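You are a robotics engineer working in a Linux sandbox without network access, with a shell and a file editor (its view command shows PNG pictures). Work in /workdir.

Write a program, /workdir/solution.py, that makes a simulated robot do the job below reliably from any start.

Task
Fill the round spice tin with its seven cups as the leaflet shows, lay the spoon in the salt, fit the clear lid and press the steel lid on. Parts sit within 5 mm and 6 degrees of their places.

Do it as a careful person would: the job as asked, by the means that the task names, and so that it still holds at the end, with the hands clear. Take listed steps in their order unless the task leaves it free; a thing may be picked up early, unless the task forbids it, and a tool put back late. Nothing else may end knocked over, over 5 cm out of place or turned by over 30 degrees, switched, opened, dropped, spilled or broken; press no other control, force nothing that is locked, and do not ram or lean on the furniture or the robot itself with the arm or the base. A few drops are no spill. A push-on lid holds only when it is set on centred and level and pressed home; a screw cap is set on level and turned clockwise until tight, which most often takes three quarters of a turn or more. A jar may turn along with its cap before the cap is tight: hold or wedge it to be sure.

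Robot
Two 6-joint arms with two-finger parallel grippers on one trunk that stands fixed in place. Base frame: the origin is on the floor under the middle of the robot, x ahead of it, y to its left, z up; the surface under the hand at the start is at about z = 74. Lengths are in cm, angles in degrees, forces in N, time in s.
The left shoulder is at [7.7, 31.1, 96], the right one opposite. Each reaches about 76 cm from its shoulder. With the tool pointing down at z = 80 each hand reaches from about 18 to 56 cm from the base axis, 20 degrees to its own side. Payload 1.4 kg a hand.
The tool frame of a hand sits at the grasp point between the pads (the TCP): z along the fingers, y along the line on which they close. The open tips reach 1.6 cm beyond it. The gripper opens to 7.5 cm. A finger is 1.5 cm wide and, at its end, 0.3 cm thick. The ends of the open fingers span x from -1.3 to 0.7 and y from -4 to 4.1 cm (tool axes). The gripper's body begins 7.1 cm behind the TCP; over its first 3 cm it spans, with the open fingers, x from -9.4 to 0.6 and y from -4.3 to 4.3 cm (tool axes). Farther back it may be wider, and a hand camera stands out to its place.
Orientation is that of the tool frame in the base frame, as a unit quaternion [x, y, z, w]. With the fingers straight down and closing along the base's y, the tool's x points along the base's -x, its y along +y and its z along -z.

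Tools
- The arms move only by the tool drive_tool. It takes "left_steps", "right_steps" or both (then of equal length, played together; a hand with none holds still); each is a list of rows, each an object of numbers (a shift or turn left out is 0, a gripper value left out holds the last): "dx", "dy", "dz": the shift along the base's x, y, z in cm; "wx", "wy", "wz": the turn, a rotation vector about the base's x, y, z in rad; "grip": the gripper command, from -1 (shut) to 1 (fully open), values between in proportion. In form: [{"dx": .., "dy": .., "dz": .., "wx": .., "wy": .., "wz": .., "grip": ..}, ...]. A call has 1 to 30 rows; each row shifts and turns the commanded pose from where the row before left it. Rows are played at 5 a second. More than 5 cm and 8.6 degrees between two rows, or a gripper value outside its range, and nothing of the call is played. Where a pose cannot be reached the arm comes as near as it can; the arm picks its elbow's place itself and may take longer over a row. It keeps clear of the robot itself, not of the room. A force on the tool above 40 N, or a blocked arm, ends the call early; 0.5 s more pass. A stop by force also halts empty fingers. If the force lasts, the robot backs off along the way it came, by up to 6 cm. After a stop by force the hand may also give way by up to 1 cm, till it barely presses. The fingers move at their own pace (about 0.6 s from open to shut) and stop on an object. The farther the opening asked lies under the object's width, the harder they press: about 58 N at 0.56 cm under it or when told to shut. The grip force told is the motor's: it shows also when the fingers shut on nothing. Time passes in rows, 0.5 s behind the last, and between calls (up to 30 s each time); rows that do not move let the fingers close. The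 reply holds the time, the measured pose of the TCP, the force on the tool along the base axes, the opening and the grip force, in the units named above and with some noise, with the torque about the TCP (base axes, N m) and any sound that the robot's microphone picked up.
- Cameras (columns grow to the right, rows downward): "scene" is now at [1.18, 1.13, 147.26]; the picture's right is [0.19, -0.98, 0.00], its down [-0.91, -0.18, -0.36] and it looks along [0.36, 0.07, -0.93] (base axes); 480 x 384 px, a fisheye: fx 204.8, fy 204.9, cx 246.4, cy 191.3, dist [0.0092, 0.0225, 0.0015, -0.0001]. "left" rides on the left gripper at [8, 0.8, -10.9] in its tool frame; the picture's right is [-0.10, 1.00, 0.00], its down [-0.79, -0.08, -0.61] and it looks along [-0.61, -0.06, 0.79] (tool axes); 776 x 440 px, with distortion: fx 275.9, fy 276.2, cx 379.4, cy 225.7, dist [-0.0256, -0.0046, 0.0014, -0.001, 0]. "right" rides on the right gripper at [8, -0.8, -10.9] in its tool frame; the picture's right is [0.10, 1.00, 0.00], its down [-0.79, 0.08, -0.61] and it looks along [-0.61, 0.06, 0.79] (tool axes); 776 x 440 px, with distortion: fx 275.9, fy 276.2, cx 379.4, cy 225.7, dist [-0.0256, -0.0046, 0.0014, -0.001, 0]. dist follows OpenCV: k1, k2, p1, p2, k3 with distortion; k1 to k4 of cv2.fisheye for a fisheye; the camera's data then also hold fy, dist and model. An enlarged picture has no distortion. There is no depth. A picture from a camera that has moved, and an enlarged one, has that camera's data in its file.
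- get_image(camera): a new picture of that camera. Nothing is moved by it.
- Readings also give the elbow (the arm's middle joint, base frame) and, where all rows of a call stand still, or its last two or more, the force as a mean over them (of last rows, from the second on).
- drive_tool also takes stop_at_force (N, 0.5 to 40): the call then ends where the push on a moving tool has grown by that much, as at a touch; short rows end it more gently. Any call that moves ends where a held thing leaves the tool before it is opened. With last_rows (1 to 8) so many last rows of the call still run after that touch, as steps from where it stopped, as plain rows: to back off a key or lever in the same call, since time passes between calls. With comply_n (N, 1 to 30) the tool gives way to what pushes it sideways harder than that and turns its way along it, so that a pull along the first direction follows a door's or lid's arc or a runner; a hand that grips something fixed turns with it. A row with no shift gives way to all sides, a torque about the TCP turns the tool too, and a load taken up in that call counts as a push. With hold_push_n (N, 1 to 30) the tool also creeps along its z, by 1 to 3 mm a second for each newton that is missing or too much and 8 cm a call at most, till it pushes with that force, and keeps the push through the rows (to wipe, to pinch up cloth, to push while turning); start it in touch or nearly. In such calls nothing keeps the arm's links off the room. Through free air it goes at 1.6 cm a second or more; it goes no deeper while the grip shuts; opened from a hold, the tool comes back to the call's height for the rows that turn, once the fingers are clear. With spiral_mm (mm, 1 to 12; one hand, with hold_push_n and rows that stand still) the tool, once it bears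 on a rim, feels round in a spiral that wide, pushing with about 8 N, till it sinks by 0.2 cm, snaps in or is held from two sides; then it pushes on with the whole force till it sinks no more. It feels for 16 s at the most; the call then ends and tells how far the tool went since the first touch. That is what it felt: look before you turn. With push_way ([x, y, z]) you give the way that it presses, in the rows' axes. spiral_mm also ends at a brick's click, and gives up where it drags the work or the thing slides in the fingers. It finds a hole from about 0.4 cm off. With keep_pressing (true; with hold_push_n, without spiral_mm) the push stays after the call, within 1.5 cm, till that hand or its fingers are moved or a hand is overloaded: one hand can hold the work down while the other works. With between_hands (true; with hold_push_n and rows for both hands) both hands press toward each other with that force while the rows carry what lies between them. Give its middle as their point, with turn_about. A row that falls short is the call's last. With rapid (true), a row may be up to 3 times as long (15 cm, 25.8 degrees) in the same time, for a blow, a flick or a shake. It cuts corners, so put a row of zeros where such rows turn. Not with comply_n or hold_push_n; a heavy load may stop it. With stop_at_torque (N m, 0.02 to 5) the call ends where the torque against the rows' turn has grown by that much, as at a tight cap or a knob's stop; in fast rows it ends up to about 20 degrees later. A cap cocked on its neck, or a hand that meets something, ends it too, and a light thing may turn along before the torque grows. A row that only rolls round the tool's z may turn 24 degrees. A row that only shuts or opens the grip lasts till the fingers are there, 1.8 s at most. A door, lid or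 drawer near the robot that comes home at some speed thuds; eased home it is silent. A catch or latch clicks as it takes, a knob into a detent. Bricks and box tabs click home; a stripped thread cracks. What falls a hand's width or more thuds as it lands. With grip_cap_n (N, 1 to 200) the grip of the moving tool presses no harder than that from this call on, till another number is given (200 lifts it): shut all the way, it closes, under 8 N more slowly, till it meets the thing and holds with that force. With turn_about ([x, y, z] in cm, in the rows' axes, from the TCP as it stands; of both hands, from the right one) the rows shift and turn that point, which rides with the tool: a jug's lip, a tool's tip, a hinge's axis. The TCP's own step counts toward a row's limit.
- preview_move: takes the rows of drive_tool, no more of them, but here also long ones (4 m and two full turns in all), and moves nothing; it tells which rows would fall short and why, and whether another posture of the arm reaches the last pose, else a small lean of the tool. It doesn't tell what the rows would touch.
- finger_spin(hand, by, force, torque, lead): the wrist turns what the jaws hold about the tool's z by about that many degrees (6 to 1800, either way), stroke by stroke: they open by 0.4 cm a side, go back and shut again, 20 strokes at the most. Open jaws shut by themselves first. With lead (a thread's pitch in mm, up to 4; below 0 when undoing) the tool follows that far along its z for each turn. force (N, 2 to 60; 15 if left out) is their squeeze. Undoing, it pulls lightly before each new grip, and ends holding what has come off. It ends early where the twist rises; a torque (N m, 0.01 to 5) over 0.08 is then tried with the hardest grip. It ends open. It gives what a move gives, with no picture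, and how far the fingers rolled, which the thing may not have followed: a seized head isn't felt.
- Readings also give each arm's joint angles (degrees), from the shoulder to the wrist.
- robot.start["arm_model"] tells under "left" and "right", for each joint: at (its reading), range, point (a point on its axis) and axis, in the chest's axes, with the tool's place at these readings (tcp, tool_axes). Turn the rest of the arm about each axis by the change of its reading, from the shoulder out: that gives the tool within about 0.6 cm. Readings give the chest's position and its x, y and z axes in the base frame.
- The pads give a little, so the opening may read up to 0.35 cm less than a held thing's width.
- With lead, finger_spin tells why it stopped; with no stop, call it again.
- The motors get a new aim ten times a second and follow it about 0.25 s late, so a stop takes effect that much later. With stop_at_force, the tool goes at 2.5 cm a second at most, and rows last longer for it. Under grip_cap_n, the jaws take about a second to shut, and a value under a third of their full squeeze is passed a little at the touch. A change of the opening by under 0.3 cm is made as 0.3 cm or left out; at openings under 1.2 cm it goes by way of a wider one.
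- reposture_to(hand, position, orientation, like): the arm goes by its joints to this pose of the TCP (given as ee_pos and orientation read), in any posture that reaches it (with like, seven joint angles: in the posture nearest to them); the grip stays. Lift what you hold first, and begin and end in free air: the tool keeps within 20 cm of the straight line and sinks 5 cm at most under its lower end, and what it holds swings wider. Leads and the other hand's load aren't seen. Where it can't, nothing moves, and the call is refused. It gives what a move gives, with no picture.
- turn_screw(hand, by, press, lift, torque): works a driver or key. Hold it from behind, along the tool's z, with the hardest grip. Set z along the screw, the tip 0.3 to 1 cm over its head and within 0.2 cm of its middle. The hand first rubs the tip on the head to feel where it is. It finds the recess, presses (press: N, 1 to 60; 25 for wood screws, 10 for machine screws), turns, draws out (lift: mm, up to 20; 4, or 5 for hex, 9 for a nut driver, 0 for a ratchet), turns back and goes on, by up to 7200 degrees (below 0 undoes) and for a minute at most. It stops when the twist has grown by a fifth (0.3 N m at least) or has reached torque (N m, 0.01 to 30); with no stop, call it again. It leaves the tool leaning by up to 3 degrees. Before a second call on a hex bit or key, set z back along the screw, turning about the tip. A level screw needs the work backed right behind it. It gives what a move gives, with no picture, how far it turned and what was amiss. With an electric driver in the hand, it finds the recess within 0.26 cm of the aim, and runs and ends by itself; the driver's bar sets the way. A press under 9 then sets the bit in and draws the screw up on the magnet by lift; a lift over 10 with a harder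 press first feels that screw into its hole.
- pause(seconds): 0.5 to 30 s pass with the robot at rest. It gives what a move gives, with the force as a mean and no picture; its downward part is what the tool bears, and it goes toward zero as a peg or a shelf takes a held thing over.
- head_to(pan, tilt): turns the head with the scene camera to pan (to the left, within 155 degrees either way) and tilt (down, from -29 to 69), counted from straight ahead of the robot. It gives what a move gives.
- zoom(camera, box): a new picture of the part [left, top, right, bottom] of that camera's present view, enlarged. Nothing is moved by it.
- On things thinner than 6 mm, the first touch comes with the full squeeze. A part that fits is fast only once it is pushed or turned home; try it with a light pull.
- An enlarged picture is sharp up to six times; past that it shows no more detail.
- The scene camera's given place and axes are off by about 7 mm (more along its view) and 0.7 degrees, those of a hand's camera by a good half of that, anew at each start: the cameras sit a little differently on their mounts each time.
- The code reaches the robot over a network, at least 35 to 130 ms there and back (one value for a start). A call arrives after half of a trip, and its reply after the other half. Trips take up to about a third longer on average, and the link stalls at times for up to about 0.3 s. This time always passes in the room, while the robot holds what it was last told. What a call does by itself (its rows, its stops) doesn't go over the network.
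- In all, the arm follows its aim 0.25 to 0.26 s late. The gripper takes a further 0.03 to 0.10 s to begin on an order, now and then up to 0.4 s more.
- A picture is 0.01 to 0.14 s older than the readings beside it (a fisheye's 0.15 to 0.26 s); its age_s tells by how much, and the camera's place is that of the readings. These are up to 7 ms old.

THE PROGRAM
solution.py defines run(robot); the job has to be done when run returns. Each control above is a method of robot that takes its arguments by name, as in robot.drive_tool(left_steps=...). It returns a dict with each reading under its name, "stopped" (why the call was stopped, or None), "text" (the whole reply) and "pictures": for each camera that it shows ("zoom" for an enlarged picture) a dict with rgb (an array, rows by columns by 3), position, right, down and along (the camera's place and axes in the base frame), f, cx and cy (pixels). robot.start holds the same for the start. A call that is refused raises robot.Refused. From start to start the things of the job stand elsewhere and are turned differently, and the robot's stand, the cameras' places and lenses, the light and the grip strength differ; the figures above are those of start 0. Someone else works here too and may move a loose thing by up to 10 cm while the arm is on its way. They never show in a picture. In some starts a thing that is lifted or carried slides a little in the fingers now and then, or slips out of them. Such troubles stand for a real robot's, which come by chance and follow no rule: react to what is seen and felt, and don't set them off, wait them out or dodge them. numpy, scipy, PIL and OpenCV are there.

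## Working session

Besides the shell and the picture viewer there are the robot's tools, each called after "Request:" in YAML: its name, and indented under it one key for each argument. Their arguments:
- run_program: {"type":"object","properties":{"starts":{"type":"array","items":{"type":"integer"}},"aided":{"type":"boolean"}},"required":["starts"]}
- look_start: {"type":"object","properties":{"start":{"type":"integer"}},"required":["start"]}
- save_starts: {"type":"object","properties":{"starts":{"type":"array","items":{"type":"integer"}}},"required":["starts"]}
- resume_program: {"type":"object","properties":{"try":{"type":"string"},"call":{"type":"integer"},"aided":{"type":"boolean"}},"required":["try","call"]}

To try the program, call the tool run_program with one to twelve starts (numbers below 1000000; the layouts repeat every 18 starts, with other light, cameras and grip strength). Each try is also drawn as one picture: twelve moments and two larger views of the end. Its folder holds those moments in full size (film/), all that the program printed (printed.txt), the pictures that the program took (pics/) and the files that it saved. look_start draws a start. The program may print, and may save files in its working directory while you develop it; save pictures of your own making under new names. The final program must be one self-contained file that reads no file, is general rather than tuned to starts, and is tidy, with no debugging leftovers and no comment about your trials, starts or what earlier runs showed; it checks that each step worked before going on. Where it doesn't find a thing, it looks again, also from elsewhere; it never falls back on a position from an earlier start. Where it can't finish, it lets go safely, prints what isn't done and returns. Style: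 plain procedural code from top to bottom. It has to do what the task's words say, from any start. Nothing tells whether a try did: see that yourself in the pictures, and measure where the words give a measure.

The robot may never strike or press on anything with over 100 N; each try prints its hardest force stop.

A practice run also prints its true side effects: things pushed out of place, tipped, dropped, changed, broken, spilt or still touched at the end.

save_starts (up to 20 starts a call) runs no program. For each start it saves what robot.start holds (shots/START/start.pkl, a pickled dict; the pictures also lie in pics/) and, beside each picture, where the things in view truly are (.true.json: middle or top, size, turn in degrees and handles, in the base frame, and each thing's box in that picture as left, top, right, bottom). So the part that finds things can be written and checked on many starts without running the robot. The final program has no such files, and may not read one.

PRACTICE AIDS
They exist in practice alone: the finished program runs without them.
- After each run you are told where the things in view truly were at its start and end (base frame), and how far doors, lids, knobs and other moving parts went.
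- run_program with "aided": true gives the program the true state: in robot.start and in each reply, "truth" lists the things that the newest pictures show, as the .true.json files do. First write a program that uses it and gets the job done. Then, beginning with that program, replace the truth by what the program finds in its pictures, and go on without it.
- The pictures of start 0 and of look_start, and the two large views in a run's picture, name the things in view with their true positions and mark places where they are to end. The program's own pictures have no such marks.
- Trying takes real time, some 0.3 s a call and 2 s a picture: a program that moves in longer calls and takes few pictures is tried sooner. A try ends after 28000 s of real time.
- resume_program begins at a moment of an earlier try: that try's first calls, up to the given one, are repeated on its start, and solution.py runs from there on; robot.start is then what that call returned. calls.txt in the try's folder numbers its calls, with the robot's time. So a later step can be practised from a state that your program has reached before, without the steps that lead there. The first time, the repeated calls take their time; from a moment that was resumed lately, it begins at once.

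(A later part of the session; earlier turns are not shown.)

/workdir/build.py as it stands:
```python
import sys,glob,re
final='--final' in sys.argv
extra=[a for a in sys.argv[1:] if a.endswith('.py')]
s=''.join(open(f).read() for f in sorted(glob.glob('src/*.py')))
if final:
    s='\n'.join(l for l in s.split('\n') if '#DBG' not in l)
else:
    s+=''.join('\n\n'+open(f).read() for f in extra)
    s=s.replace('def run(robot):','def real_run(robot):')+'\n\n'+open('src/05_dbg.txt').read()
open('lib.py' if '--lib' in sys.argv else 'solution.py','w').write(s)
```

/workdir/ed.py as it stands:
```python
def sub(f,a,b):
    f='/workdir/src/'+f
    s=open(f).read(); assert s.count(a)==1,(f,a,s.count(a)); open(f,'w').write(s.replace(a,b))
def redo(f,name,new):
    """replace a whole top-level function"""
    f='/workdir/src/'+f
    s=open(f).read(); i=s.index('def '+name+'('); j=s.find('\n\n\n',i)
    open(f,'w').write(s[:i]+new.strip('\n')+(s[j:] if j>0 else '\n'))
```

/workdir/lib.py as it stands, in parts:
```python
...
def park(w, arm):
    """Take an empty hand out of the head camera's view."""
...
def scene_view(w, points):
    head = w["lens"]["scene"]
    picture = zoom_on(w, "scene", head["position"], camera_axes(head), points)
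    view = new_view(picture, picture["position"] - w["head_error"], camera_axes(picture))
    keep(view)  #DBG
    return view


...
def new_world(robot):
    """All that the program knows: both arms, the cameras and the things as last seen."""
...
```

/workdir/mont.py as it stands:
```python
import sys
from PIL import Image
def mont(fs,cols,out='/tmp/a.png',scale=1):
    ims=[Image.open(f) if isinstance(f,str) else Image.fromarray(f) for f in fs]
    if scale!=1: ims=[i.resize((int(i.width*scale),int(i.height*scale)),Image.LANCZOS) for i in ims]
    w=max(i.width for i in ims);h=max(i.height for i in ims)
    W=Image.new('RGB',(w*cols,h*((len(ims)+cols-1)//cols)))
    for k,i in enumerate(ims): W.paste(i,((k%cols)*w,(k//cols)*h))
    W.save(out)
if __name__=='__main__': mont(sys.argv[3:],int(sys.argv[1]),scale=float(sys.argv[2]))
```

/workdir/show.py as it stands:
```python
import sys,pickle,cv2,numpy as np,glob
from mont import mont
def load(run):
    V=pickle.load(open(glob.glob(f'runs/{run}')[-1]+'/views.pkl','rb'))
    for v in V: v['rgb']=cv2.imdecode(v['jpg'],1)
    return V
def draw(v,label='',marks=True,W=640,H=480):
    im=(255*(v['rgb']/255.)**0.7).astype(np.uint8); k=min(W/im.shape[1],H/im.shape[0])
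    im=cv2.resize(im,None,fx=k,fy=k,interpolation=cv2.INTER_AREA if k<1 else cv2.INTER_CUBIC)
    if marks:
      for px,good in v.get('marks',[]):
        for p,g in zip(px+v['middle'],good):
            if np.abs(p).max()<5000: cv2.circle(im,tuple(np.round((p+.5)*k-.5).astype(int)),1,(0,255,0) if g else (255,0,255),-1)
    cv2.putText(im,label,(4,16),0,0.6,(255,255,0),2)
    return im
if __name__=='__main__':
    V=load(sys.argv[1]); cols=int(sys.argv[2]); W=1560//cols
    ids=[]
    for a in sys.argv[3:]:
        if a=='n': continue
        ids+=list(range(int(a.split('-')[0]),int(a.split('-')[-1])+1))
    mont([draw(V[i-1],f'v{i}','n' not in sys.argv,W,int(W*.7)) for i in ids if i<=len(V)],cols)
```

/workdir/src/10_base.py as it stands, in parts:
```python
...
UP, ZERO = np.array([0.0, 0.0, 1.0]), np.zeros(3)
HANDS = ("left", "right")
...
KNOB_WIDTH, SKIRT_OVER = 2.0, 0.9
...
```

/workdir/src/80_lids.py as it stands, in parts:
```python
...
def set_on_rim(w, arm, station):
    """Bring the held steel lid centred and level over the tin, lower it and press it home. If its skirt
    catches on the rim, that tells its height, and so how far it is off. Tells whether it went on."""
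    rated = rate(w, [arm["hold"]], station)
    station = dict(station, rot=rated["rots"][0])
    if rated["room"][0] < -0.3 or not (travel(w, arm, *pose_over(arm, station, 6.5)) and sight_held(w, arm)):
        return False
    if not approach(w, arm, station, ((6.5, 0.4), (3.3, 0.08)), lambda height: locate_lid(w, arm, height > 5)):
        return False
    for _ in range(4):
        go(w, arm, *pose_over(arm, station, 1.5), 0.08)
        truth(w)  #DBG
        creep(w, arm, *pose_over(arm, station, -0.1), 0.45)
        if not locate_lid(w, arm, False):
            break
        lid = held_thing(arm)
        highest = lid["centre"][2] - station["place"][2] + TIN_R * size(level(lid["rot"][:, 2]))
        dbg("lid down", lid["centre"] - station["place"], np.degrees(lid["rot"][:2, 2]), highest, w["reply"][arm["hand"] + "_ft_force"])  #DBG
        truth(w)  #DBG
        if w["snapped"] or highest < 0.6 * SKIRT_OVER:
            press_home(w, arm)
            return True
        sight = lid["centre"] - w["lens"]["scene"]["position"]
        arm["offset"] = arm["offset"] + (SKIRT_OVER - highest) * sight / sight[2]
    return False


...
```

```bash
cd /workdir && awk '/BIAS/{f=1} f' runs/031_start67/log.txt | grep -E "BIAS|lid down|truth|RESULT|HELD|HEARD|WOULD|ON TIN|Error" | sed -E 's/ +/ /g' | cut -c1-140; grep "==== spice" runs/031_start67/log.txt
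```

```text
1389.0 v11 ==== BIAS [0.45, 0, 0]
1393.7 v11 truth [ 53.15 -10.75 82.35] 1 -71.00 tin [53.5, -12.0, 77.4]
1396.5 v11 HELD UP 1.21
1396.5 v12 lid down [0.1 0.22 1.19] [-0.74 -0.14] 1.31 [4.8, 1.8, 5.6]
1396.5 v12 truth [ 53.25 -10.75 82.05] 2 -71.00 tin [53.5, -12.0, 77.4]
1402.2 v12 truth [ 52.85 -10.85 82.75] 2 -71.00 tin [53.5, -12.0, 77.4]
1406.1 v12 HELD UP 0.73
1406.1 v13 lid down [0.1 0.1 0.86] [ 2.8 -0.41] 1.30 [5.1, 1.3, 5.3]
1406.1 v13 truth [ 52.85 -10.85 81.85] 3 -71.00 tin [53.5, -12.0, 77.4]
1411.7 v13 truth [ 52.25 -10.85 82.65] 1 -71.00 tin [53.5, -12.0, 77.4]
1415.5 v14 lid down [-0.27 0.1 0.45] [0.11 0.27] 0.49 [-2.1, -1.9, -0.7]
1415.5 v14 truth [ 52.45 -10.85 81.35] 1 -71.00 tin [53.5, -12.0, 77.4]
1415.5 v14 WOULD PRESS
1415.5 v14 RESULT True False
1426.1 v16 truth [ 52.45 -10.75 87.35] 2 -71.00 tin [53.5, -12.0, 77.4]
1433.4 v17 truth [ 52.65 -10.75 84.05] 1 -71.00 tin [53.5, -12.0, 77.4]
1439.1 v18 truth [ 52.75 -10.85 84.15] 1 -71.00 tin [53.5, -12.0, 77.4]
1442.8 v19 truth [ 52.75 -11.05 84.15] 1 -71.00 tin [53.5, -12.0, 77.4]
1446.5 v20 truth [ 52.75 -10.85 84.15] 1 -71.00 tin [53.5, -12.0, 77.4]
1446.5 v20 ==== BIAS [-0.45, 0, 0]
1449.4 v20 truth [ 52.35 -10.95 82.45] 1 -71.00 tin [53.5, -12.0, 77.4]
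1453.2 v21 lid down [-0.35 0.14 0.44] [ 0.11 -0.64] 0.54 [1.9, 2.2, 1.9]
1453.2 v21 truth [ 52.45 -10.85 81.25] 1 -71.00 tin [53.5, -12.0, 77.4]
1458.9 v21 truth [ 52.55 -10.85 81.75] 1 -71.00 tin [53.5, -12.0, 77.4]
1461.8 v21 HELD UP 0.96
1461.8 v22 lid down [-0.15 0.06 0.29] [ 0.32 -0.22] 0.35 [-6.3, -1.0, 2.0]
1461.8 v22 truth [ 52.45 -10.85 81.25] 1 -71.00 tin [53.6, -12.0, 77.4]
1461.8 v22 WOULD PRESS
1461.8 v22 RESULT True False
1472.7 v24 truth [ 52.65 -11.15 87.55] 1 -71.00 tin [53.7, -12.0, 77.4]
1479.8 v25 truth [ 52.55 -10.95 84.25] 1 -71.00 tin [53.7, -12.0, 77.4]
1479.8 v25 ==== BIAS [0, 0.45, 0]
1483.5 v25 truth [ 52.45 -10.35 82.15] 1 -71.00 tin [53.7, -12.0, 77.4]
1486.5 v25 HELD UP 1.13
1486.5 v26 lid down [-0.14 0.53 1.18] [0.68 0.7 ] 1.33 [2.5, 1.6, 4.2]
1486.5 v26 truth [ 52.55 -10.35 81.95] 2 -71.00 tin [53.7, -12.0, 77.4]
1492.2 v26 truth [ 52.35 -10.95 82.65] 1 -71.00 tin [53.7, -12.0, 77.4]
1496.0 v27 lid down [0.08 0.05 0.25] [-0.13 -0.02] 0.27 [-6.5, -3.6, 0.0]
1496.0 v27 truth [ 52.55 -10.85 81.35] 1 -71.00 tin [53.7, -12.0, 77.4]
1496.0 v27 WOULD PRESS
1496.0 v27 RESULT True False
1506.5 v29 truth [ 52.25 -10.95 87.45] 1 -71.00 tin [53.7, -12.0, 77.4]
1513.1 v30 truth [ 52.35 -11.05 84.15] 1 -71.00 tin [53.7, -12.0, 77.4]
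1517.0 v31 truth [ 52.45 -10.95 84.45] 1 -71.00 tin [53.7, -12.0, 77.4]
1518.9 v32 truth [ 52.45 -10.95 84.25] 1 -71.00 tin [53.7, -12.0, 77.4]
1520.7 v33 truth [ 52.65 -10.95 84.25] 1 -72.00 tin [53.7, -12.0, 77.4]
1520.7 v33 ==== BIAS [0, -0.45, 0]
1522.7 v33 truth [ 52.45 -11.05 82.45] 0 -71.00 tin [53.7, -12.0, 77.4]
1526.5 v34 lid down [0. 0.01 0.27] [ 0.13 -0.72] 0.38 [1.0, 1.9, 2.1]
1526.5 v34 truth [ 52.55 -10.95 81.25] 0 -71.00 tin [53.7, -12.0, 77.4]
1526.5 v34 WOULD PRESS
1526.5 v34 RESULT True False
1537.3 v36 truth [ 52.75 -11.05 87.75] 1 -71.00 tin [53.7, -12.0, 77.4]
1543.7 v37 truth [ 52.45 -10.75 84.15] 1 -71.00 tin [53.7, -12.0, 77.4]
1549.5 v38 truth [ 52.55 -10.75 84.25] 1 -71.00 tin [53.7, -12.0, 77.4]
1552.2 v39 truth [ 52.65 -10.95 84.05] 1 -71.00 tin [53.7, -12.0, 77.4]
1552.2 v39 ==== BIAS [0.6, 0.3, 0]
1554.2 v39 truth [ 53.35 -10.65 82.25] 1 -71.00 tin [53.7, -12.0, 77.4]
1557.2 v39 HELD UP 1.26
1557.2 v40 lid down [0.52 0.45 1.31] [-1.16 0.21] 1.49 [-0.5, -1.3, 3.7]
1557.2 v40 truth [ 53.55 -10.55 82.05] 1 -71.00 tin [53.7, -12.0, 77.4]
1563.0 v40 truth [ 52.45 -10.85 82.65] 3 -71.00 tin [53.7, -12.0, 77.4]
1567.0 v41 lid down [0.14 0.06 0.37] [ 1.98 -0.31] 0.68 [0.9, 0.2, 1.4]
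1567.0 v41 truth [ 52.55 -10.85 81.45] 2 -71.00 tin [53.7, -12.0, 77.4]
1572.7 v41 truth [ 52.55 -10.95 82.15] 1 -71.00 tin [53.7, -12.0, 77.4]
1576.5 v42 lid down [-0.05 0.07 0.37] [ 0.12 -0.55] 0.45 [-0.8, -0.2, 1.8]
1576.5 v42 truth [ 52.55 -10.85 81.25] 0 -71.00 tin [53.7, -12.0, 77.4]
1576.5 v42 WOULD PRESS
1576.5 v42 RESULT True False
1587.1 v44 truth [ 52.65 -10.95 87.55] 3 -71.00 tin [53.7, -12.0, 77.4]
1594.4 v45 truth [ 52.15 -10.65 84.35] 1 -71.00 tin [53.7, -12.0, 77.4]
1597.2 v46 truth [ 52.65 -10.95 83.95] 1 -71.00 tin [53.7, -12.0, 77.4]
1597.2 v46 ==== BIAS [0, 0, 0]
1601.1 v46 truth [ 52.55 -10.95 82.35] 1 -71.00 tin [53.7, -12.0, 77.4]
1604.9 v47 lid down [0.09 0.04 0.17] [ 0.17 -0.12] 0.21 [-0.6, 0.1, 2.2]
1604.9 v47 truth [ 52.55 -10.85 81.25] 1 -71.00 tin [53.7, -12.0, 77.4]
1604.9 v47 WOULD PRESS
1604.9 v47 RESULT True False
1607.6 v47 truth [ 52.55 -10.85 81.25] 0 -71.00 tin [53.7, -12.0, 77.4]
1611.7 v47 truth [ 52.55 -10.85 81.25] 0 -71.00 tin [53.7, -12.0, 77.4]
1621.3 v48 ON TIN 0.89 [-0.06 0.08 0.31] 0.77 True
1336.2 v1   ==== spice tin lid right pitch 20 yaw 0 w 2.0 [0.22 0.   2.21] room 0.60 [ 52.56 -31.19  75.83] 0 -> [ 52.45 -10.85  81.25] 20 TIN
```

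```bash
cd /workdir && python3 - <<'E'
from ed import *
sub('80_lids.py','highest < 0.6 * SKIRT_OVER','highest < SKIRT_OVER - 0.3')
E
grep -n -B7 -A12 STOPPED runs/030_start57/log.txt | grep -v " go " | sed -E 's/ +/ /g' | cut -c1-170; cat src/60_cups.py
```

```text
347- 379.8 v82 creep [ 0.28 -0.18 0.29] [-0.3 0. -0.3]
348- 380.8 v82 creep [0.14 0.18 0.11] [-4.3 1. -0.9]
349- 381.8 v82 creep [-0.06 -0.11 0. ] [ 4.4 -1.1 -2.4]
350- 383.1 v82 creep [-0.07 0.19 -0.06] [ 1.5 0.1 -1.9]
351- 384.2 v82 creep [0.02 0. 0.07] [ 0.2 -0.3 -2.3]
352- 385.9 v82 creep [-0.16 -0.01 -0.04] [ 1.6 1.1 -0.1]
353- 385.9 v83 held [ 0.19 -0.01 -0.06] [0.19 0.16 0. ] cover 0.98 5.28
354: 388.6 v83 STOPPED stopped in row 4 (left hand): the held thing left the tool; the commanded pose is now the measured one [-5.8, 1.1, 0.0]
355- 390.8 v83 gap 5.85 5.85 0.00 [0.6, 0.6, -0.2]
356- 399.1 v83 gap 7.50 7.46 0.10 [1.0, 0.4, 0.3]
357- 399.1 v84 cups [0.13 0.1 0.05 0.08 0.04 0.2 0.13] [6 4 0 2 1 5 3] [0.62 0.77 0.92 0.92 0.91 0.92 0.71] [-0.12 -0.03 0.01]
358- 399.1 v84 standing 0.62 0.60 1 [ 0.14 -0.03 -2.5 ]
359- 399.1 v84 standing 0.77 0.75 1 [-2.98 4.81 -2.5 ]
360- 399.1 v84 standing 0.92 0.90 1 [ 3.05 5.04 -2.5 ]
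361- 399.1 v84 standing 0.92 0.88 3 [ 5.71 -0.22 -2.5 ]
362- 399.1 v84 SURVEY [43.26 -2.17 80.8 ] 0.79 sal [ 0.14 -0.03] 0.60 fen [-0.11 -0.15] 0.75 chi [0.19 0.08] 0.90 tur [-0.02 -0.22] 0.88
363- 399.1 v84 ==== cumin cup left pitch 35 yaw 0 w 5.4 [-0.07 0. 0.86] room 0.38 [58.31 23.03 78. ] -5 -> [46.04 -7.23 78.6 ] -75 TIN
364- 409.7 v85 fix [-0.31 0.21 0.04] [0.24 0.7 0. ] cover 0.98
365- 411.5 v85 gap 7.50 7.46 0.10 [0.7, -0.9, 0.9]
--
772- 861.0 v173 stage 1.60 0.11 est [ 42.89 -24.58 77.2 ]
773- 862.1 v173 creep [ 0.27 -0. 0.19] [-0.3 0. -0.6]
774- 863.1 v173 creep [0.11 0.01 0.25] [-0.8 -0.7 0.5]
775- 864.0 v173 creep [0.04 0. 0.11] [-0.3 -0.9 1.2]
776- 866.4 v173 gap 0 2.08 41.70 [-0.5, 0.5, 1.3]
777- 867.4 v173 creep [0.09 0.04 0.25] [ 3.5 -0.1 -2.2]
778- 868.3 v173 creep [0.16 0.01 0.09] [ 0.8 0.3 -3. ]
779: 870.1 v173 STOPPED stopped in row 2 (right hand): the held thing left the tool; the commanded pose is now the measured one [-0.4, -0.5, -0.2]
780- 872.1 v173 gap 5.00 5.02 0.00 [-0.8, -0.1, -1.1]
781- 873.0 v173 creep [-0.01 -0.02 -0.18] [-0.1 0.3 -0.7]
782- 874.0 v173 creep [-0.04 0. -0.17] [ 0. -0.1 0.3]
783- 874.9 v173 creep [ 0.02 -0.04 -0.16] [ 0. -0.4 -0.7]
784- 876.1 v173 creep [-0.16 0.01 -0.34] [ 1.4 -0.4 -0.5]
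785- 877.2 v173 creep [ 0.01 0. -0.15] [ 0.2 0.3 -1.2]
786- 878.4 v173 creep [-0.14 -0.01 -0.28] [-0.9 -1.4 -0.4]
787- 879.5 v173 creep [-0.01 0.02 -0.21] [-0.1 0.3 -1.3]
788- 888.6 v173 gap 7.50 7.49 0.00 [1.0, 0.8, -0.1]
789- 888.6 v174 ON TIN 0.67 [ 0.78 -0.05 -1.44] 1.02 False
790- 888.6 v175 ==== spice tin lid right pitch 25 yaw 0 w 2.0 [0.27 0. 2.19] room 0.60 [ 42.75 -24.6 75.72] 10 -> [43.26 -2.15 81.25] 35 TIN
791- 899.7 v176 fingers right [-0.03 -0.18 0.1 ] [0.56]


# ---------------------------------------------------------------- the cups

CUP_HOLDS = [new_hold("cup", hand, 2 * CUP_R, pitch, grip_point(pitch, inset, 0.9))
             for hand in HANDS for pitch in range(0, 65, 5) for inset in (0.25, 0.6, 0.95)]
SLIDE_HOLDS = [new_hold("cup", hand, SPREAD, pitch, grip_point(pitch, 0.8 - pitch / 57, 0.7))
               for hand in HANDS for pitch in range(10, 60, 5)]


def place_of(w, name):
    """Where the middle of a cup's rim belongs."""
    middle = w["tin"]["centre"] - (TIN_H - TIN_FLOOR - CUP_H) * UP
    return middle + RING_R * heading(RING[name]) if name in RING else middle


def roomiest_near(w, place):
    """The place, shifted a little away from a cup that stands too near it."""
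    options = place + np.array([[x, y, 0] for x in np.linspace(-0.2, 0.2, 21) for y in np.linspace(-0.2, 0.2, 21)])
    gaps = [TIN_R - TIN_WALL - CUP_R - np.linalg.norm(level(options - w["tin"]["centre"]), axis=1)]
    gaps += [np.linalg.norm(level(options - cup["centre"]), axis=1) - 2 * CUP_R for cup in w["cups"].values()]
    return options[np.argmax(np.minimum(np.min(gaps, 0), 0.25) - 0.5 * np.linalg.norm(options - place, axis=1))]


def cup_station(w, centre, rot=np.eye(3)):
    return new_station(centre, any_heading(rot), 0.45 if in_tin(w, centre) else OPEN - 2 * CUP_R)


def move_cup(w, name):
    """Take a cup to its place, or to a spot from which another grip can take it there."""
    cup = w["cups"].pop(name)
    place, stops = roomiest_near(w, place_of(w, name)), free_stops(w, CUP_R, CUP_H, 2)
    end = dict(cup_station(w, place + 0.3 * UP), place=place)
    if rate(w, CUP_HOLDS, end)["room"].max() < 0.18:
        end["centre"] = place + 1.1 * UP
    move = plan_move(w, CUP_HOLDS, cup_station(w, cup["centre"], cup["rot"]), end, stops)
    show_move(w, name + " cup", move)  #DBG
    w["cups"][name] = cup
    taken = take(w, move, cup, 20)
    del w["cups"][name]
    if taken:
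        deliver(w, move, stops, set_in_tin, ((7.4, 0.15), (4.7, 0.1), (1.7, 0.1)))
    else:
        let_go(w, w[move["hold"]["hand"]], move["start"])


def slide_cup(w, name):
    """Slide a cup in the tin the last few millimetres, with the fingertips spread just inside its rim
    and, if the spoon lies in it, to either side of that."""
    cup, turns = w["cups"].pop(name), any_heading(np.eye(3))
    if w["spoon"] and apart(w["spoon"]["centre"], cup["centre"]) < CUP_R:
        turns = turns[np.abs(turns[:, :, 0] @ w["spoon"]["rot"][:, 0]) > 0.92]
    start = rate(w, SLIDE_HOLDS, new_station(cup["centre"], turns, 0))
    move = best_move(SLIDE_HOLDS, dict(start, spare=-1.0), dict(start, centre=place_of(w, name)))
    show_move(w, name + " cup", move)  #DBG
    arm, w["cups"][name] = w[move["hold"]["hand"]], cup
    w["slides"][name] += 1
    reached = reach_for(w, move, cup)
    del w["cups"][name]
    if reached:
        set_gap(w, arm, SPREAD)
        truth(w)  #DBG
        settle(w, arm, move["end"], 0, 0.06, lambda height: locate_nearby(w, arm, tin_and_cups(w, arm)))
        set_gap(w, arm, SPREAD - 1.0)
    let_go(w, arm, start)


def stands_within(w, name, distance):
    cup = w["cups"][name]
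    return tilt_of(cup) < 6 and apart(cup["centre"], place_of(w, name)) < distance


def first_astray(w):
    """The first cup that isn't in its place; one that is barely so is worth two slides."""
    dbg("SURVEY", w["tin"]["centre"], "%.2f" % w["tin"]["cover"], *["%s %s %.2f" % (n[:3], (c["centre"] - place_of(w, n))[:2], c.get("cover", 0)) for n, c in w["cups"].items() if in_tin(w, c["centre"])])  #DBG
    return next((name for name in CUPS if not stands_within(w, name, 0.27 if w["slides"][name] < 2 else 0.45)), None)


def fill_tin(w):
    """Put the cups in, in the leaflet's order, looking over all of them after each move."""
    moves = dict.fromkeys(CUPS, 0)
    survey(w, lambda w, plan: find_cups(w, plan) and find_spoon(w, plan))
    while len(w["cups"]) == len(CUPS):
        name = first_astray(w)
        if not name:
            return True
        moves[name] += 1
        if moves[name] > 8:
            break
        if stands_within(w, name, 2.0):
            slide_cup(w, name)
        else:
            move_cup(w, name)
        survey(w, find_cups)
    return False
```

Request:
look_start:
  start: 10

```text
time: 0.0
left_ee_pos: [27.38, 44.47, 97.01]
left_orientation: [-0.003, 1.0, 0.007, 0.001]
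left_ft_force: [-0.5, 0.0, 0.3]
left_torque: [0.0, 0.01, 0.0]
left_finger_gap: 7.5
left_gripper_force: 0.1
left_joint angles: [-29.0, 4.7, 0.0, 101.9, 72.9, 90.6, -28.7]
left_elbow: [9.61, 32.0, 122.29]
right_ee_pos: [34.5, -19.13, 97.09]
right_orientation: [-0.002, 1.0, -0.001, -0.001]
right_ft_force: [-0.7, 0.1, 0.4]
right_torque: [-0.01, -0.01, 0.02]
right_finger_gap: 7.5
right_gripper_force: 0.1
right_joint angles: [18.3, 16.5, 0.0, 87.8, 75.9, 90.1, 18.1]
right_elbow: [14.99, -27.02, 121.3]
chest position: [0.01, 0.01, 96.0]
chest axes: [[1.0, 0.0, 0.0], [0.0, 1.0, 0.0], [0.0, 0.0, 1.0]]
head pan, tilt: [-7.9, 68.8]
pictures: runs/032_start10/pics/000_scene.png, runs/032_start10/pics/000_right.png, runs/032_start10/pics/000_left.png
```

```bash
cd /workdir && ls; ls shots | tr '\n' ' '; python3 - <<'E'
import json,glob
for s in range(18):
    for f in glob.glob(f'shots/{s}/pics/*scene*.true.json'):
        T=json.load(open(f))
        T=T if isinstance(T,list) else T.get('things',T)
        print(s,[(t['name'][:18],t.get('yaw')) for t in T if any(k in t['name'] for k in('round spice','leaf','board','mat'))])
E
```

```text
build.py
data.py
ed.py
f1.py
lg.sh
lib.py
lib0.py
log.txt
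mont.py
old
oldlib.py
pics
runs
shots
show.py
solution.py
src
start0
sv.sh
t1.py
t10.py
t11.py
t12.py
t13.py
t14.py
t15.py
t16.py
t17.py
t18.py
t19.py
t2.py
t20.py
t21.py
t22.py
t23.py
t24.py
t25.py
t3.py
t30.py
t31.py
t32.py
t33.py
t34.py
t35.py
t36.py
t37.py
t38.py
t39.py
t4.py
t40.py
t41.py
t42.py
t43.py
t44.py
t45.py
t46.py
t5.py
t6.py
t7.py
t8.py
t9.py
tab.py
vis.py
x1.py
x10.py
x11.py
x2.py
x3.py
x4.py
x5.py
x6.py
x7.py
x8.py
x9.py
0 1 10 11 12 13 14 15 16 17 2 3 4 5 6 7 8 9 0 [('round spice tin', -90.0), ('square beech board', -90.0), ('grey drying mat', -91.0), ('spice tin leaflet', -88.0)]
1 [('round spice tin', -84.0), ('square beech board', -90.0), ('grey drying mat', -92.0)]
2 [('round spice tin', -90.0), ('grey drying mat', -89.0), ('square beech board', -90.0)]
3 [('round spice tin', -90.0), ('grey drying mat', -94.0), ('square beech board', -90.0)]
4 [('round spice tin', -90.0), ('grey drying mat', -86.0), ('square beech board', -90.0)]
5 [('round spice tin', -85.0), ('grey drying mat', -99.0), ('square beech board', -90.0)]
6 [('round spice tin', -88.0)]
7 [('round spice tin', -90.0), ('grey drying mat', -92.0)]
8 [('round spice tin', -91.0), ('square beech board', -90.0), ('grey drying mat', -88.0), ('spice tin leaflet', -99.0)]
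9 [('round spice tin', -90.0), ('square beech board', -90.0), ('grey drying mat', -90.0)]
10 [('round spice tin', -83.0), ('grey drying mat', -98.0), ('spice tin leaflet', -96.0), ('square beech board', -90.0)]
11 [('round spice tin', -90.0), ('square beech board', -90.0), ('grey drying mat', -87.0), ('spice tin leaflet', -94.0)]
12 [('round spice tin', -89.0), ('grey drying mat', -90.0), ('spice tin leaflet', -83.0), ('square beech board', -90.0)]
13 [('round spice tin', -90.0), ('square beech board', -90.0)]
14 [('round spice tin', -90.0), ('square beech board', -90.0)]
15 [('round spice tin', -94.0), ('grey drying mat', -92.0), ('square beech board', -90.0)]
16 [('round spice tin', -90.0), ('square beech board', -90.0), ('grey drying mat', -92.0)]
17 [('round spice tin', -90.0), ('grey drying mat', -88.0), ('square beech board', -92.0), ('spice tin leaflet', -85.0)]
```

View /workdir/runs/032_start10/pics/000_scene.png

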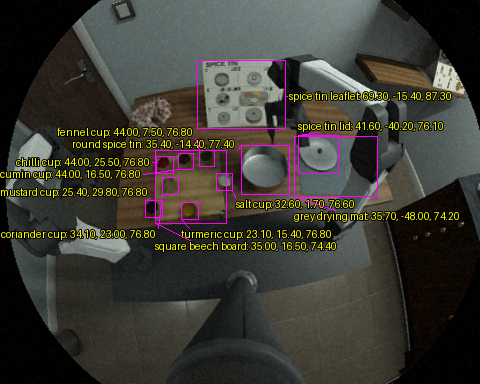

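```bash
cd /workdir && ls runs/032_start10 runs/032_start10/pics; cat runs/032_start10/pics/000_scene.json; python3 -c "
import json;print(json.dumps(json.load(open('shots/10/pics/000_scene.true.json')))[:2500])"
```

```text
runs/032_start10:
pics

runs/032_start10/pics:
000_left.json
000_left.png
000_right.json
000_right.png
000_scene.json
000_scene.png
{"position": [1.23, -0.81, 147.26], "right": [-0.138, -0.9904, 0.0], "down": [-0.9231, 0.1286, -0.3624], "along": [0.3589, -0.05, -0.932], "f": 204.8, "cx": 246.4, "cy": 191.3, "fy": 204.9, "dist": [0.0092, 0.0225, 0.0015, -0.0001], "model": "fisheye", "age_s": 0.215}{"time_s": 0.0, "things": [{"name": "round spice tin", "centre": [35.4, -14.4, 77.4], "size": [17.8, 17.8, 6.8], "yaw": -83.0, "tilt": 0, "foot_top_z": [74.0, 80.8], "box": [241, 145, 289, 194]}, {"name": "salt cup", "centre": [32.6, 1.7, 76.6], "size": [5.4, 5.4, 4.0], "yaw": -6.0, "tilt": 20, "foot_top_z": [73.8, 79.5], "box": [216, 173, 232, 190]}, {"name": "turmeric cup", "centre": [23.1, 15.4, 76.8], "size": [5.4, 5.4, 4.0], "yaw": 154.0, "tilt": 0, "foot_top_z": [74.8, 78.8], "box": [181, 202, 198, 219]}, {"name": "chilli cup", "centre": [44.0, 25.5, 76.8], "size": [5.4, 5.4, 4.0], "yaw": -90.0, "tilt": 0, "foot_top_z": [74.8, 78.8], "box": [156, 156, 173, 173]}, {"name": "fennel cup", "centre": [44.0, 7.5, 76.8], "size": [5.4, 5.4, 4.0], "yaw": -90.0, "tilt": 0, "foot_top_z": [74.8, 78.8], "box": [199, 150, 214, 166]}, {"name": "mustard cup", "centre": [25.4, 29.8, 76.8], "size": [5.4, 5.4, 4.0], "yaw": -132.0, "tilt": 0, "foot_top_z": [74.8, 78.8], "box": [145, 200, 162, 217]}, {"name": "coriander cup", "centre": [34.1, 23.0, 76.8], "size": [5.4, 5.4, 4.0], "yaw": 93.0, "tilt": 0, "foot_top_z": [74.8, 78.8], "box": [162, 177, 178, 194]}, {"name": "cumin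 cup", "centre": [44.0, 16.5, 76.8], "size": [5.4, 5.4, 4.0], "yaw": -90.0, "tilt": 0, "foot_top_z": [74.8, 78.8], "box": [178, 153, 193, 169]}, {"name": "little spice spoon", "centre": [20.1, 3.9, 75.0], "size": [4.4, 2.1, 0.9], "yaw": 152.0, "tilt": 15, "foot_top_z": [73.9, 76.1]}, {"name": "clear inner lid", "centre": [28.6, -58.4, 75.5], "size": [16.9, 16.9, 2.1], "yaw": 85.0, "tilt": 0, "foot_top_z": [74.5, 76.6]}, {"name": "spice tin lid", "centre": [41.6, -40.2, 76.1], "size": [18.5, 18.5, 3.1], "yaw": 82.0, "tilt": 0, "foot_top_z": [74.5, 77.6], "box": [298, 135, 338, 173]}, {"name": "grey drying mat", "centre": [35.7, -48.0, 74.2], "size": [37.0, 29.0, 0.5], "yaw": -98.0, "tilt": 0, "foot_top_z": [74.0, 74.5], "box": [294, 136, 377, 196]}, {"name": "spice tin leaflet", "centre": [69.3, -15.4, 87.3], "size": [42.0, 19.3, 26.5], "yaw": -96.0, "tilt": 0, "foot_top_z": [74.0, 100.5], "box": [197, 60, 285, 128]}, {"name": "square beech board", "centre": [35.0, 16.5, 74.4], "size": [28.0, 28.0, 0.8], "yaw": -90.0, "tilt": 0, "foot_top_z": [74.0, 74.8], "box": [155, 150, 226, 223]}]}
```

```bash
cd /workdir && ls pics | head -30; ls runs/001* runs/001*/pics runs/002*/pics 2>/dev/null | head -60; cat x1.py | head -40
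```

```text
runs/002_start1/pics:
000_left.json
000_left.png
000_right.json
000_right.png
000_scene.json
000_scene.png
def tsurvey(w):
    for h in HANDS: park(w, w[h])
    r = w['robot'].get_image(camera='scene')
    T = {t['name']: t for t in r['truth']}
    w['T'] = T
    w['tin'] = new_rim(np.array(T['round spice tin']['centre']) + 3.4 * UP, TIN_RIM_R, 0.15)
    for n in CUPS:
        w['cups'][n] = new_rim(np.array(T[n + ' cup']['centre']) + 2 * UP, CUP_RIM_R)
    dbg('survey', w['tin']['centre'], {n: c['centre'] - place_of(w, n) for n, c in w['cups'].items() if in_tin(w, c['centre'])})

def run(robot):
    w = new_world(robot)
    robot.head_to(pan=-3, tilt=56)
    for name in CUPS:
        tsurvey(w)
        place = place_of(w, name)
        grip = best_grip(CUP_GRIPS, cup_headings(w, name, w['cups'][name]['centre']), cup_headings(w, name, place))
        dbg('====', name, grip, place - 2 * UP)
        held = take_cup(w, name, grip)
        if not held: break
        if not set_cup_in_tin(w, name, grip, held, place): break
    tsurvey(w)
    print(LOG[-1])
```

```bash
cd /workdir && cat > x12.py <<'E'
def run(robot):
    w = new_world(robot)
    for h in HANDS: park(w, w[h])
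    robot.head_to(pan=-12, tilt=42); robot.pause(seconds=1)
    w["lens"]["scene"] = robot.get_image(camera="scene")["pictures"]["scene"]
    w["head_error"] = ZERO
    for k, (y0, y1, z0, z1) in enumerate(((-38, 8, 73, 102), (-38, -14, 73, 88), (-17, 8, 73, 88), (-38, -14, 86, 102), (-17, 8, 86, 102))):
        v = scene_view(w, np.array([[60 + (z - 74) * 0.7, y, z] for y in (y0, y1) for z in (z0, z1)]))
        cv2.imwrite("leaf%d.png" % k, v["rgb"][..., ::-1])
E
python3 build.py x12.py
```

```text
(no output)
```

Request:
run_program:
  starts: [10]

```text
start 10: the program ran to its end; ended at 18 s after 13 calls; force stops 0; side effects: none; picture: runs/033_start10/film.png
truly, at the start (base frame, cm): round spice tin middle [35.4, -14.4, 77.4], turned -83.0 degrees; salt cup middle [32.6, 1.7, 76.6], turned -6.0 degrees; turmeric cup middle [23.1, 15.4, 76.8], turned 154.0 degrees; chilli cup middle [44.0, 25.5, 76.8], turned -90.0 degrees; fennel cup middle [44.0, 7.5, 76.8], turned -90.0 degrees; mustard cup middle [25.4, 29.8, 76.8], turned -132.0 degrees; coriander cup middle [34.1, 23.0, 76.8], turned 93.0 degrees; cumin cup middle [44.0, 16.5, 76.8], turned -90.0 degrees; little spice spoon middle [20.1, 3.9, 75.0], turned 152.0 degrees; clear inner lid middle [28.6, -58.4, 75.5], turned 85.0 degrees; spice tin lid middle [41.6, -40.2, 76.1], turned 82.0 degrees; grey drying mat middle [35.7, -48.0, 74.2], turned -98.0 degrees; spice tin leaflet middle [69.3, -15.4, 87.3], turned -96.0 degrees; square beech board middle [35.0, 16.5, 74.4], turned -90.0 degrees
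truly, at the end (base frame, cm): round spice tin middle [35.4, -14.4, 77.4], turned -83.0 degrees; salt cup middle [32.6, 1.7, 76.6], turned -6.0 degrees; turmeric cup middle [23.1, 15.4, 76.8], turned 154.0 degrees; chilli cup middle [44.0, 25.5, 76.8], turned -90.0 degrees; fennel cup middle [44.0, 7.5, 76.8], turned -90.0 degrees; mustard cup middle [25.4, 29.8, 76.8], turned -132.0 degrees; coriander cup middle [34.1, 23.0, 76.8], turned 93.0 degrees; cumin cup middle [44.0, 16.5, 76.8], turned -90.0 degrees; little spice spoon middle [20.1, 3.9, 75.0], turned 152.0 degrees; clear inner lid middle [28.6, -58.4, 75.5], turned 85.0 degrees; spice tin lid middle [41.6, -40.2, 76.1], turned 82.0 degrees; grey drying mat middle [35.7, -48.0, 74.2], turned -98.0 degrees
```

```bash
cd /workdir && python3 - <<'E'
import cv2,glob
from mont import mont
ims=[cv2.imread(f'runs/033_start10/leaf{k}.png') for k in (4,3,2,1)]
print([i.shape for i in ims])
mont([cv2.resize(i,None,fx=760/i.shape[1],fy=760/i.shape[1],interpolation=cv2.INTER_CUBIC)[...,::-1] for i in ims],2)
E
```

```text
[(480, 480, 3), (480, 480, 3), (480, 480, 3), (480, 480, 3)]
```

View /tmp/a.png

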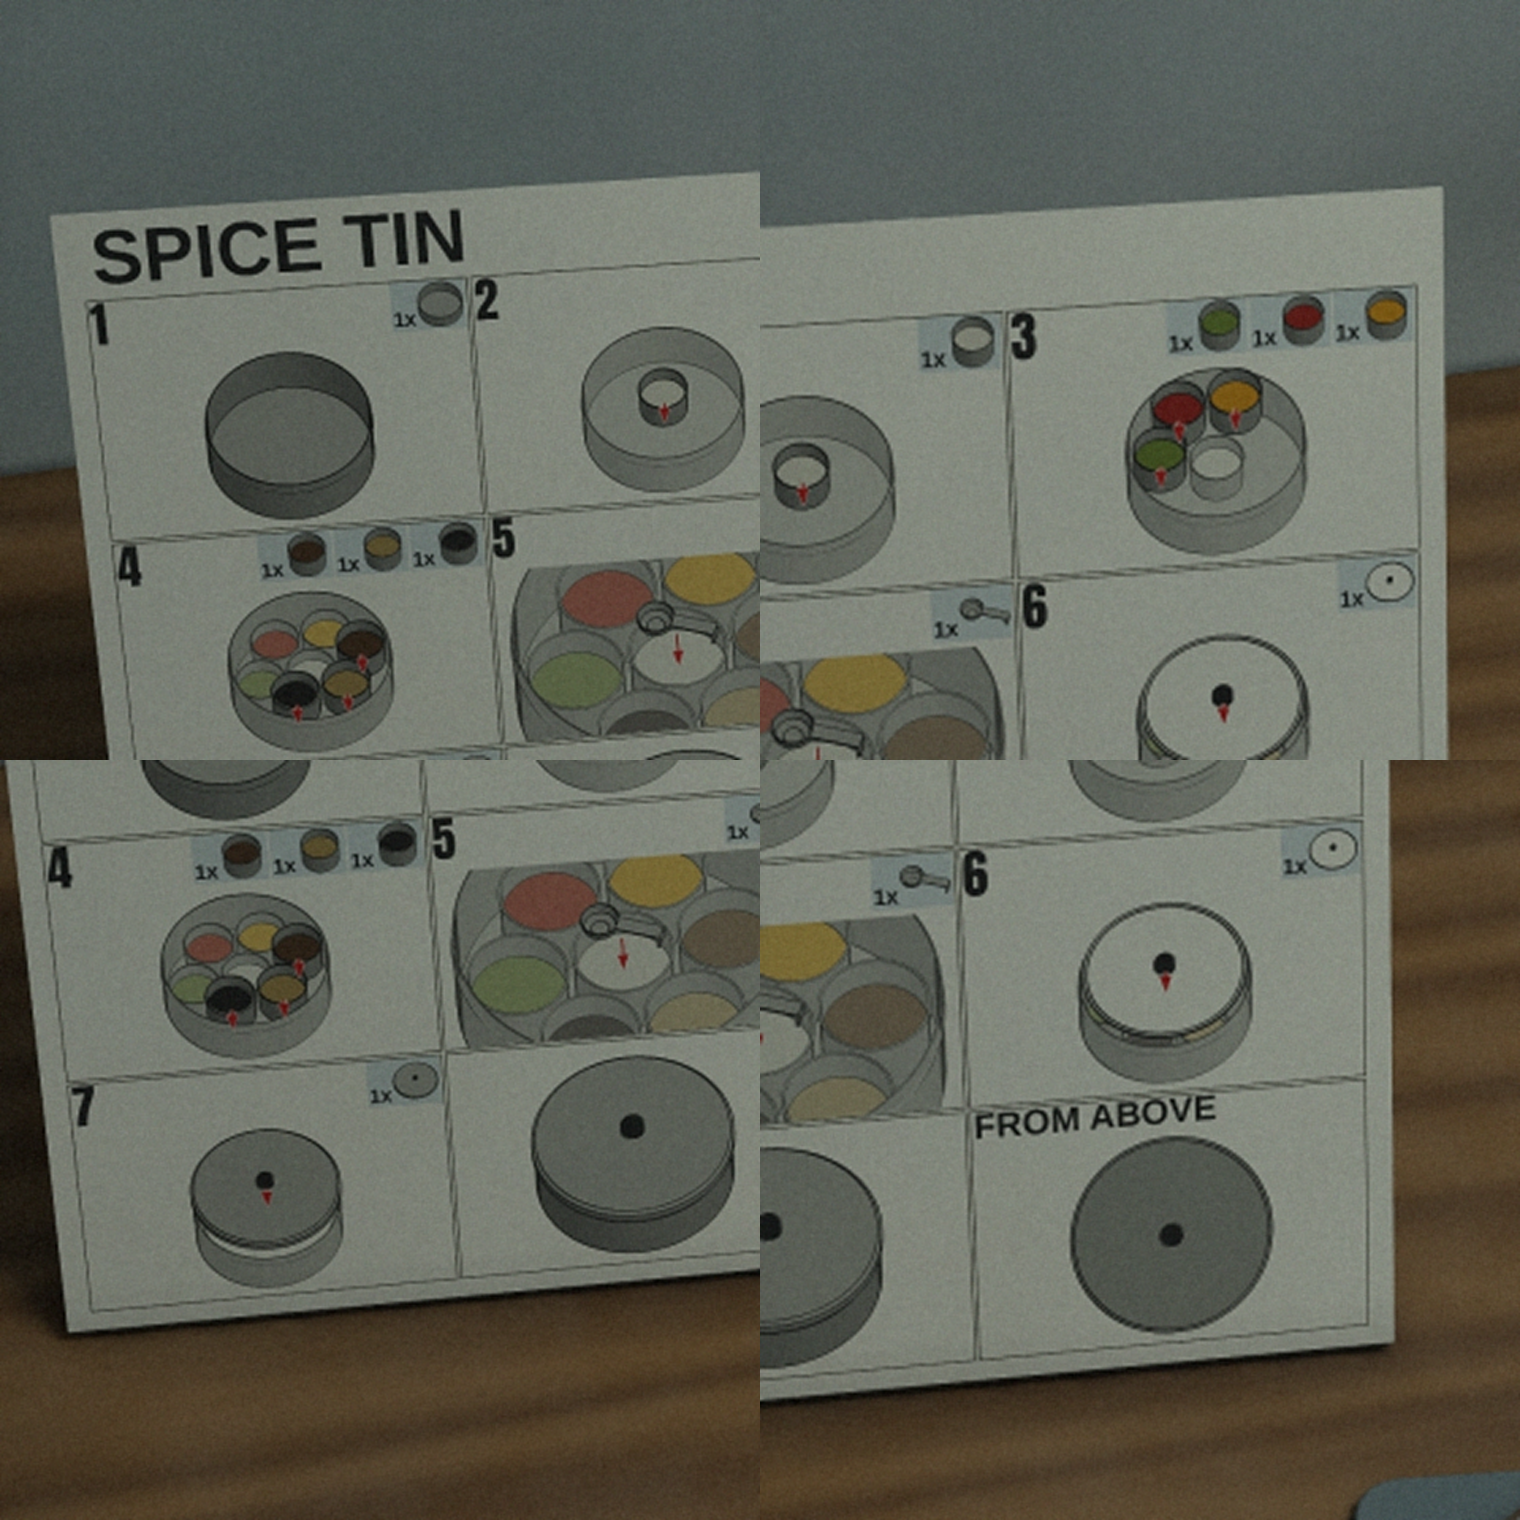

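```bash
cd /workdir && python3 - <<'E'
import cv2,glob,pickle,numpy as np,json,re
from mont import mont
import show
seen={}
for d in sorted(glob.glob('runs/0[123]*_start*/views.pkl'),reverse=True):
    s=int(re.search(r'start(\d+)',d).group(1))%18
    if s in seen or d.startswith('runs/033'): continue
    try: V=pickle.load(open(d,'rb'))
    except Exception: continue
    if not V: continue
    im=cv2.imdecode(V[0]['jpg'],1)
    if im.shape[1]<1500: continue
    T=json.load(open(f'shots/{s}/pics/000_scene.true.json'))['things']
    l=[t for t in T if 'leaf' in t['name']]
    y=(l or [t for t in T if 'round' in t['name']])[0]['centre'][1]
    u=int(np.clip((56-y*1.08)/0.09,330,1270))
    c=(255*(im[:330,u-330:u+330]/255.)**0.7).astype(np.uint8)
    c=cv2.resize(c,(520,260)); cv2.putText(c,str(s),(4,20),0,0.7,(255,255,0),2)
    seen[s]=c
print(sorted(seen))
mont([seen[k] for k in sorted(seen)],3)
E
```

```text
[0, 1, 2, 3, 4, 5, 6, 7, 8, 9, 10, 11, 12, 13]
```

View /tmp/a.png

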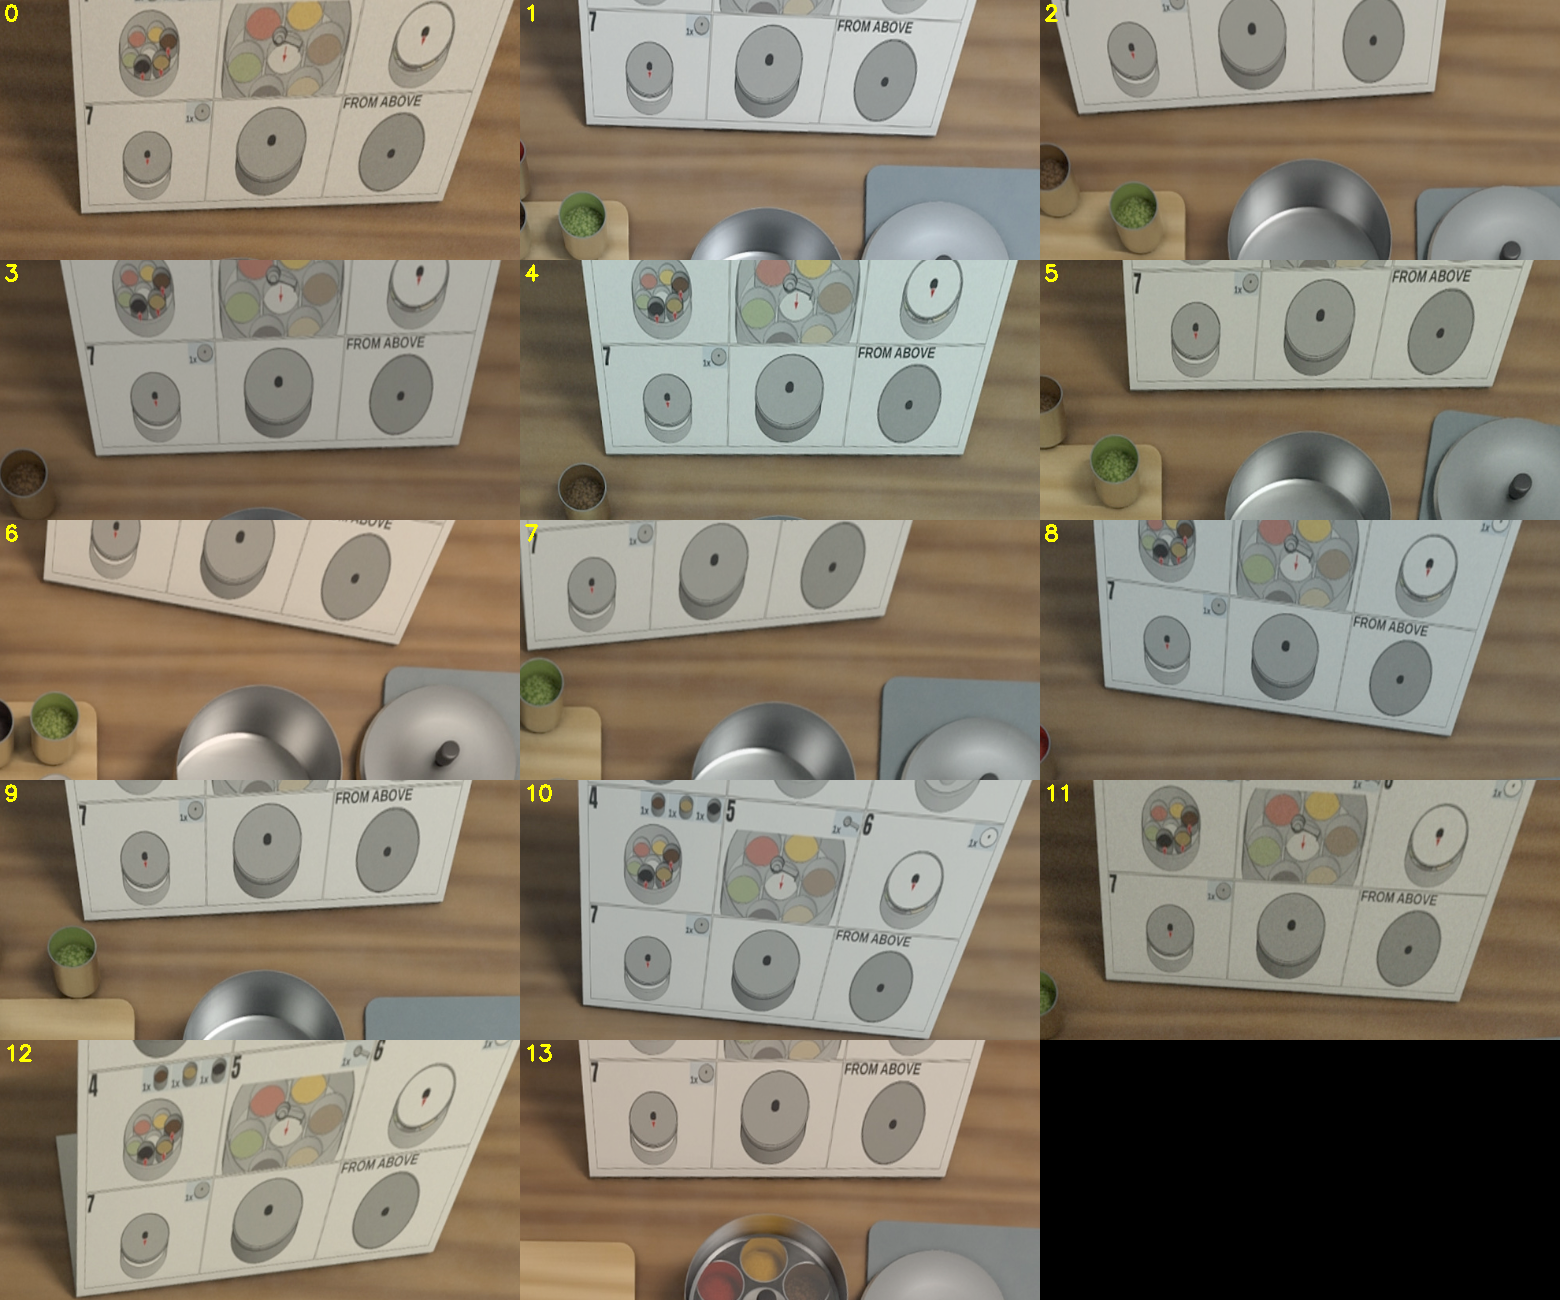

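```bash
cd /workdir && python3 build.py
```

```text
(no output)
```

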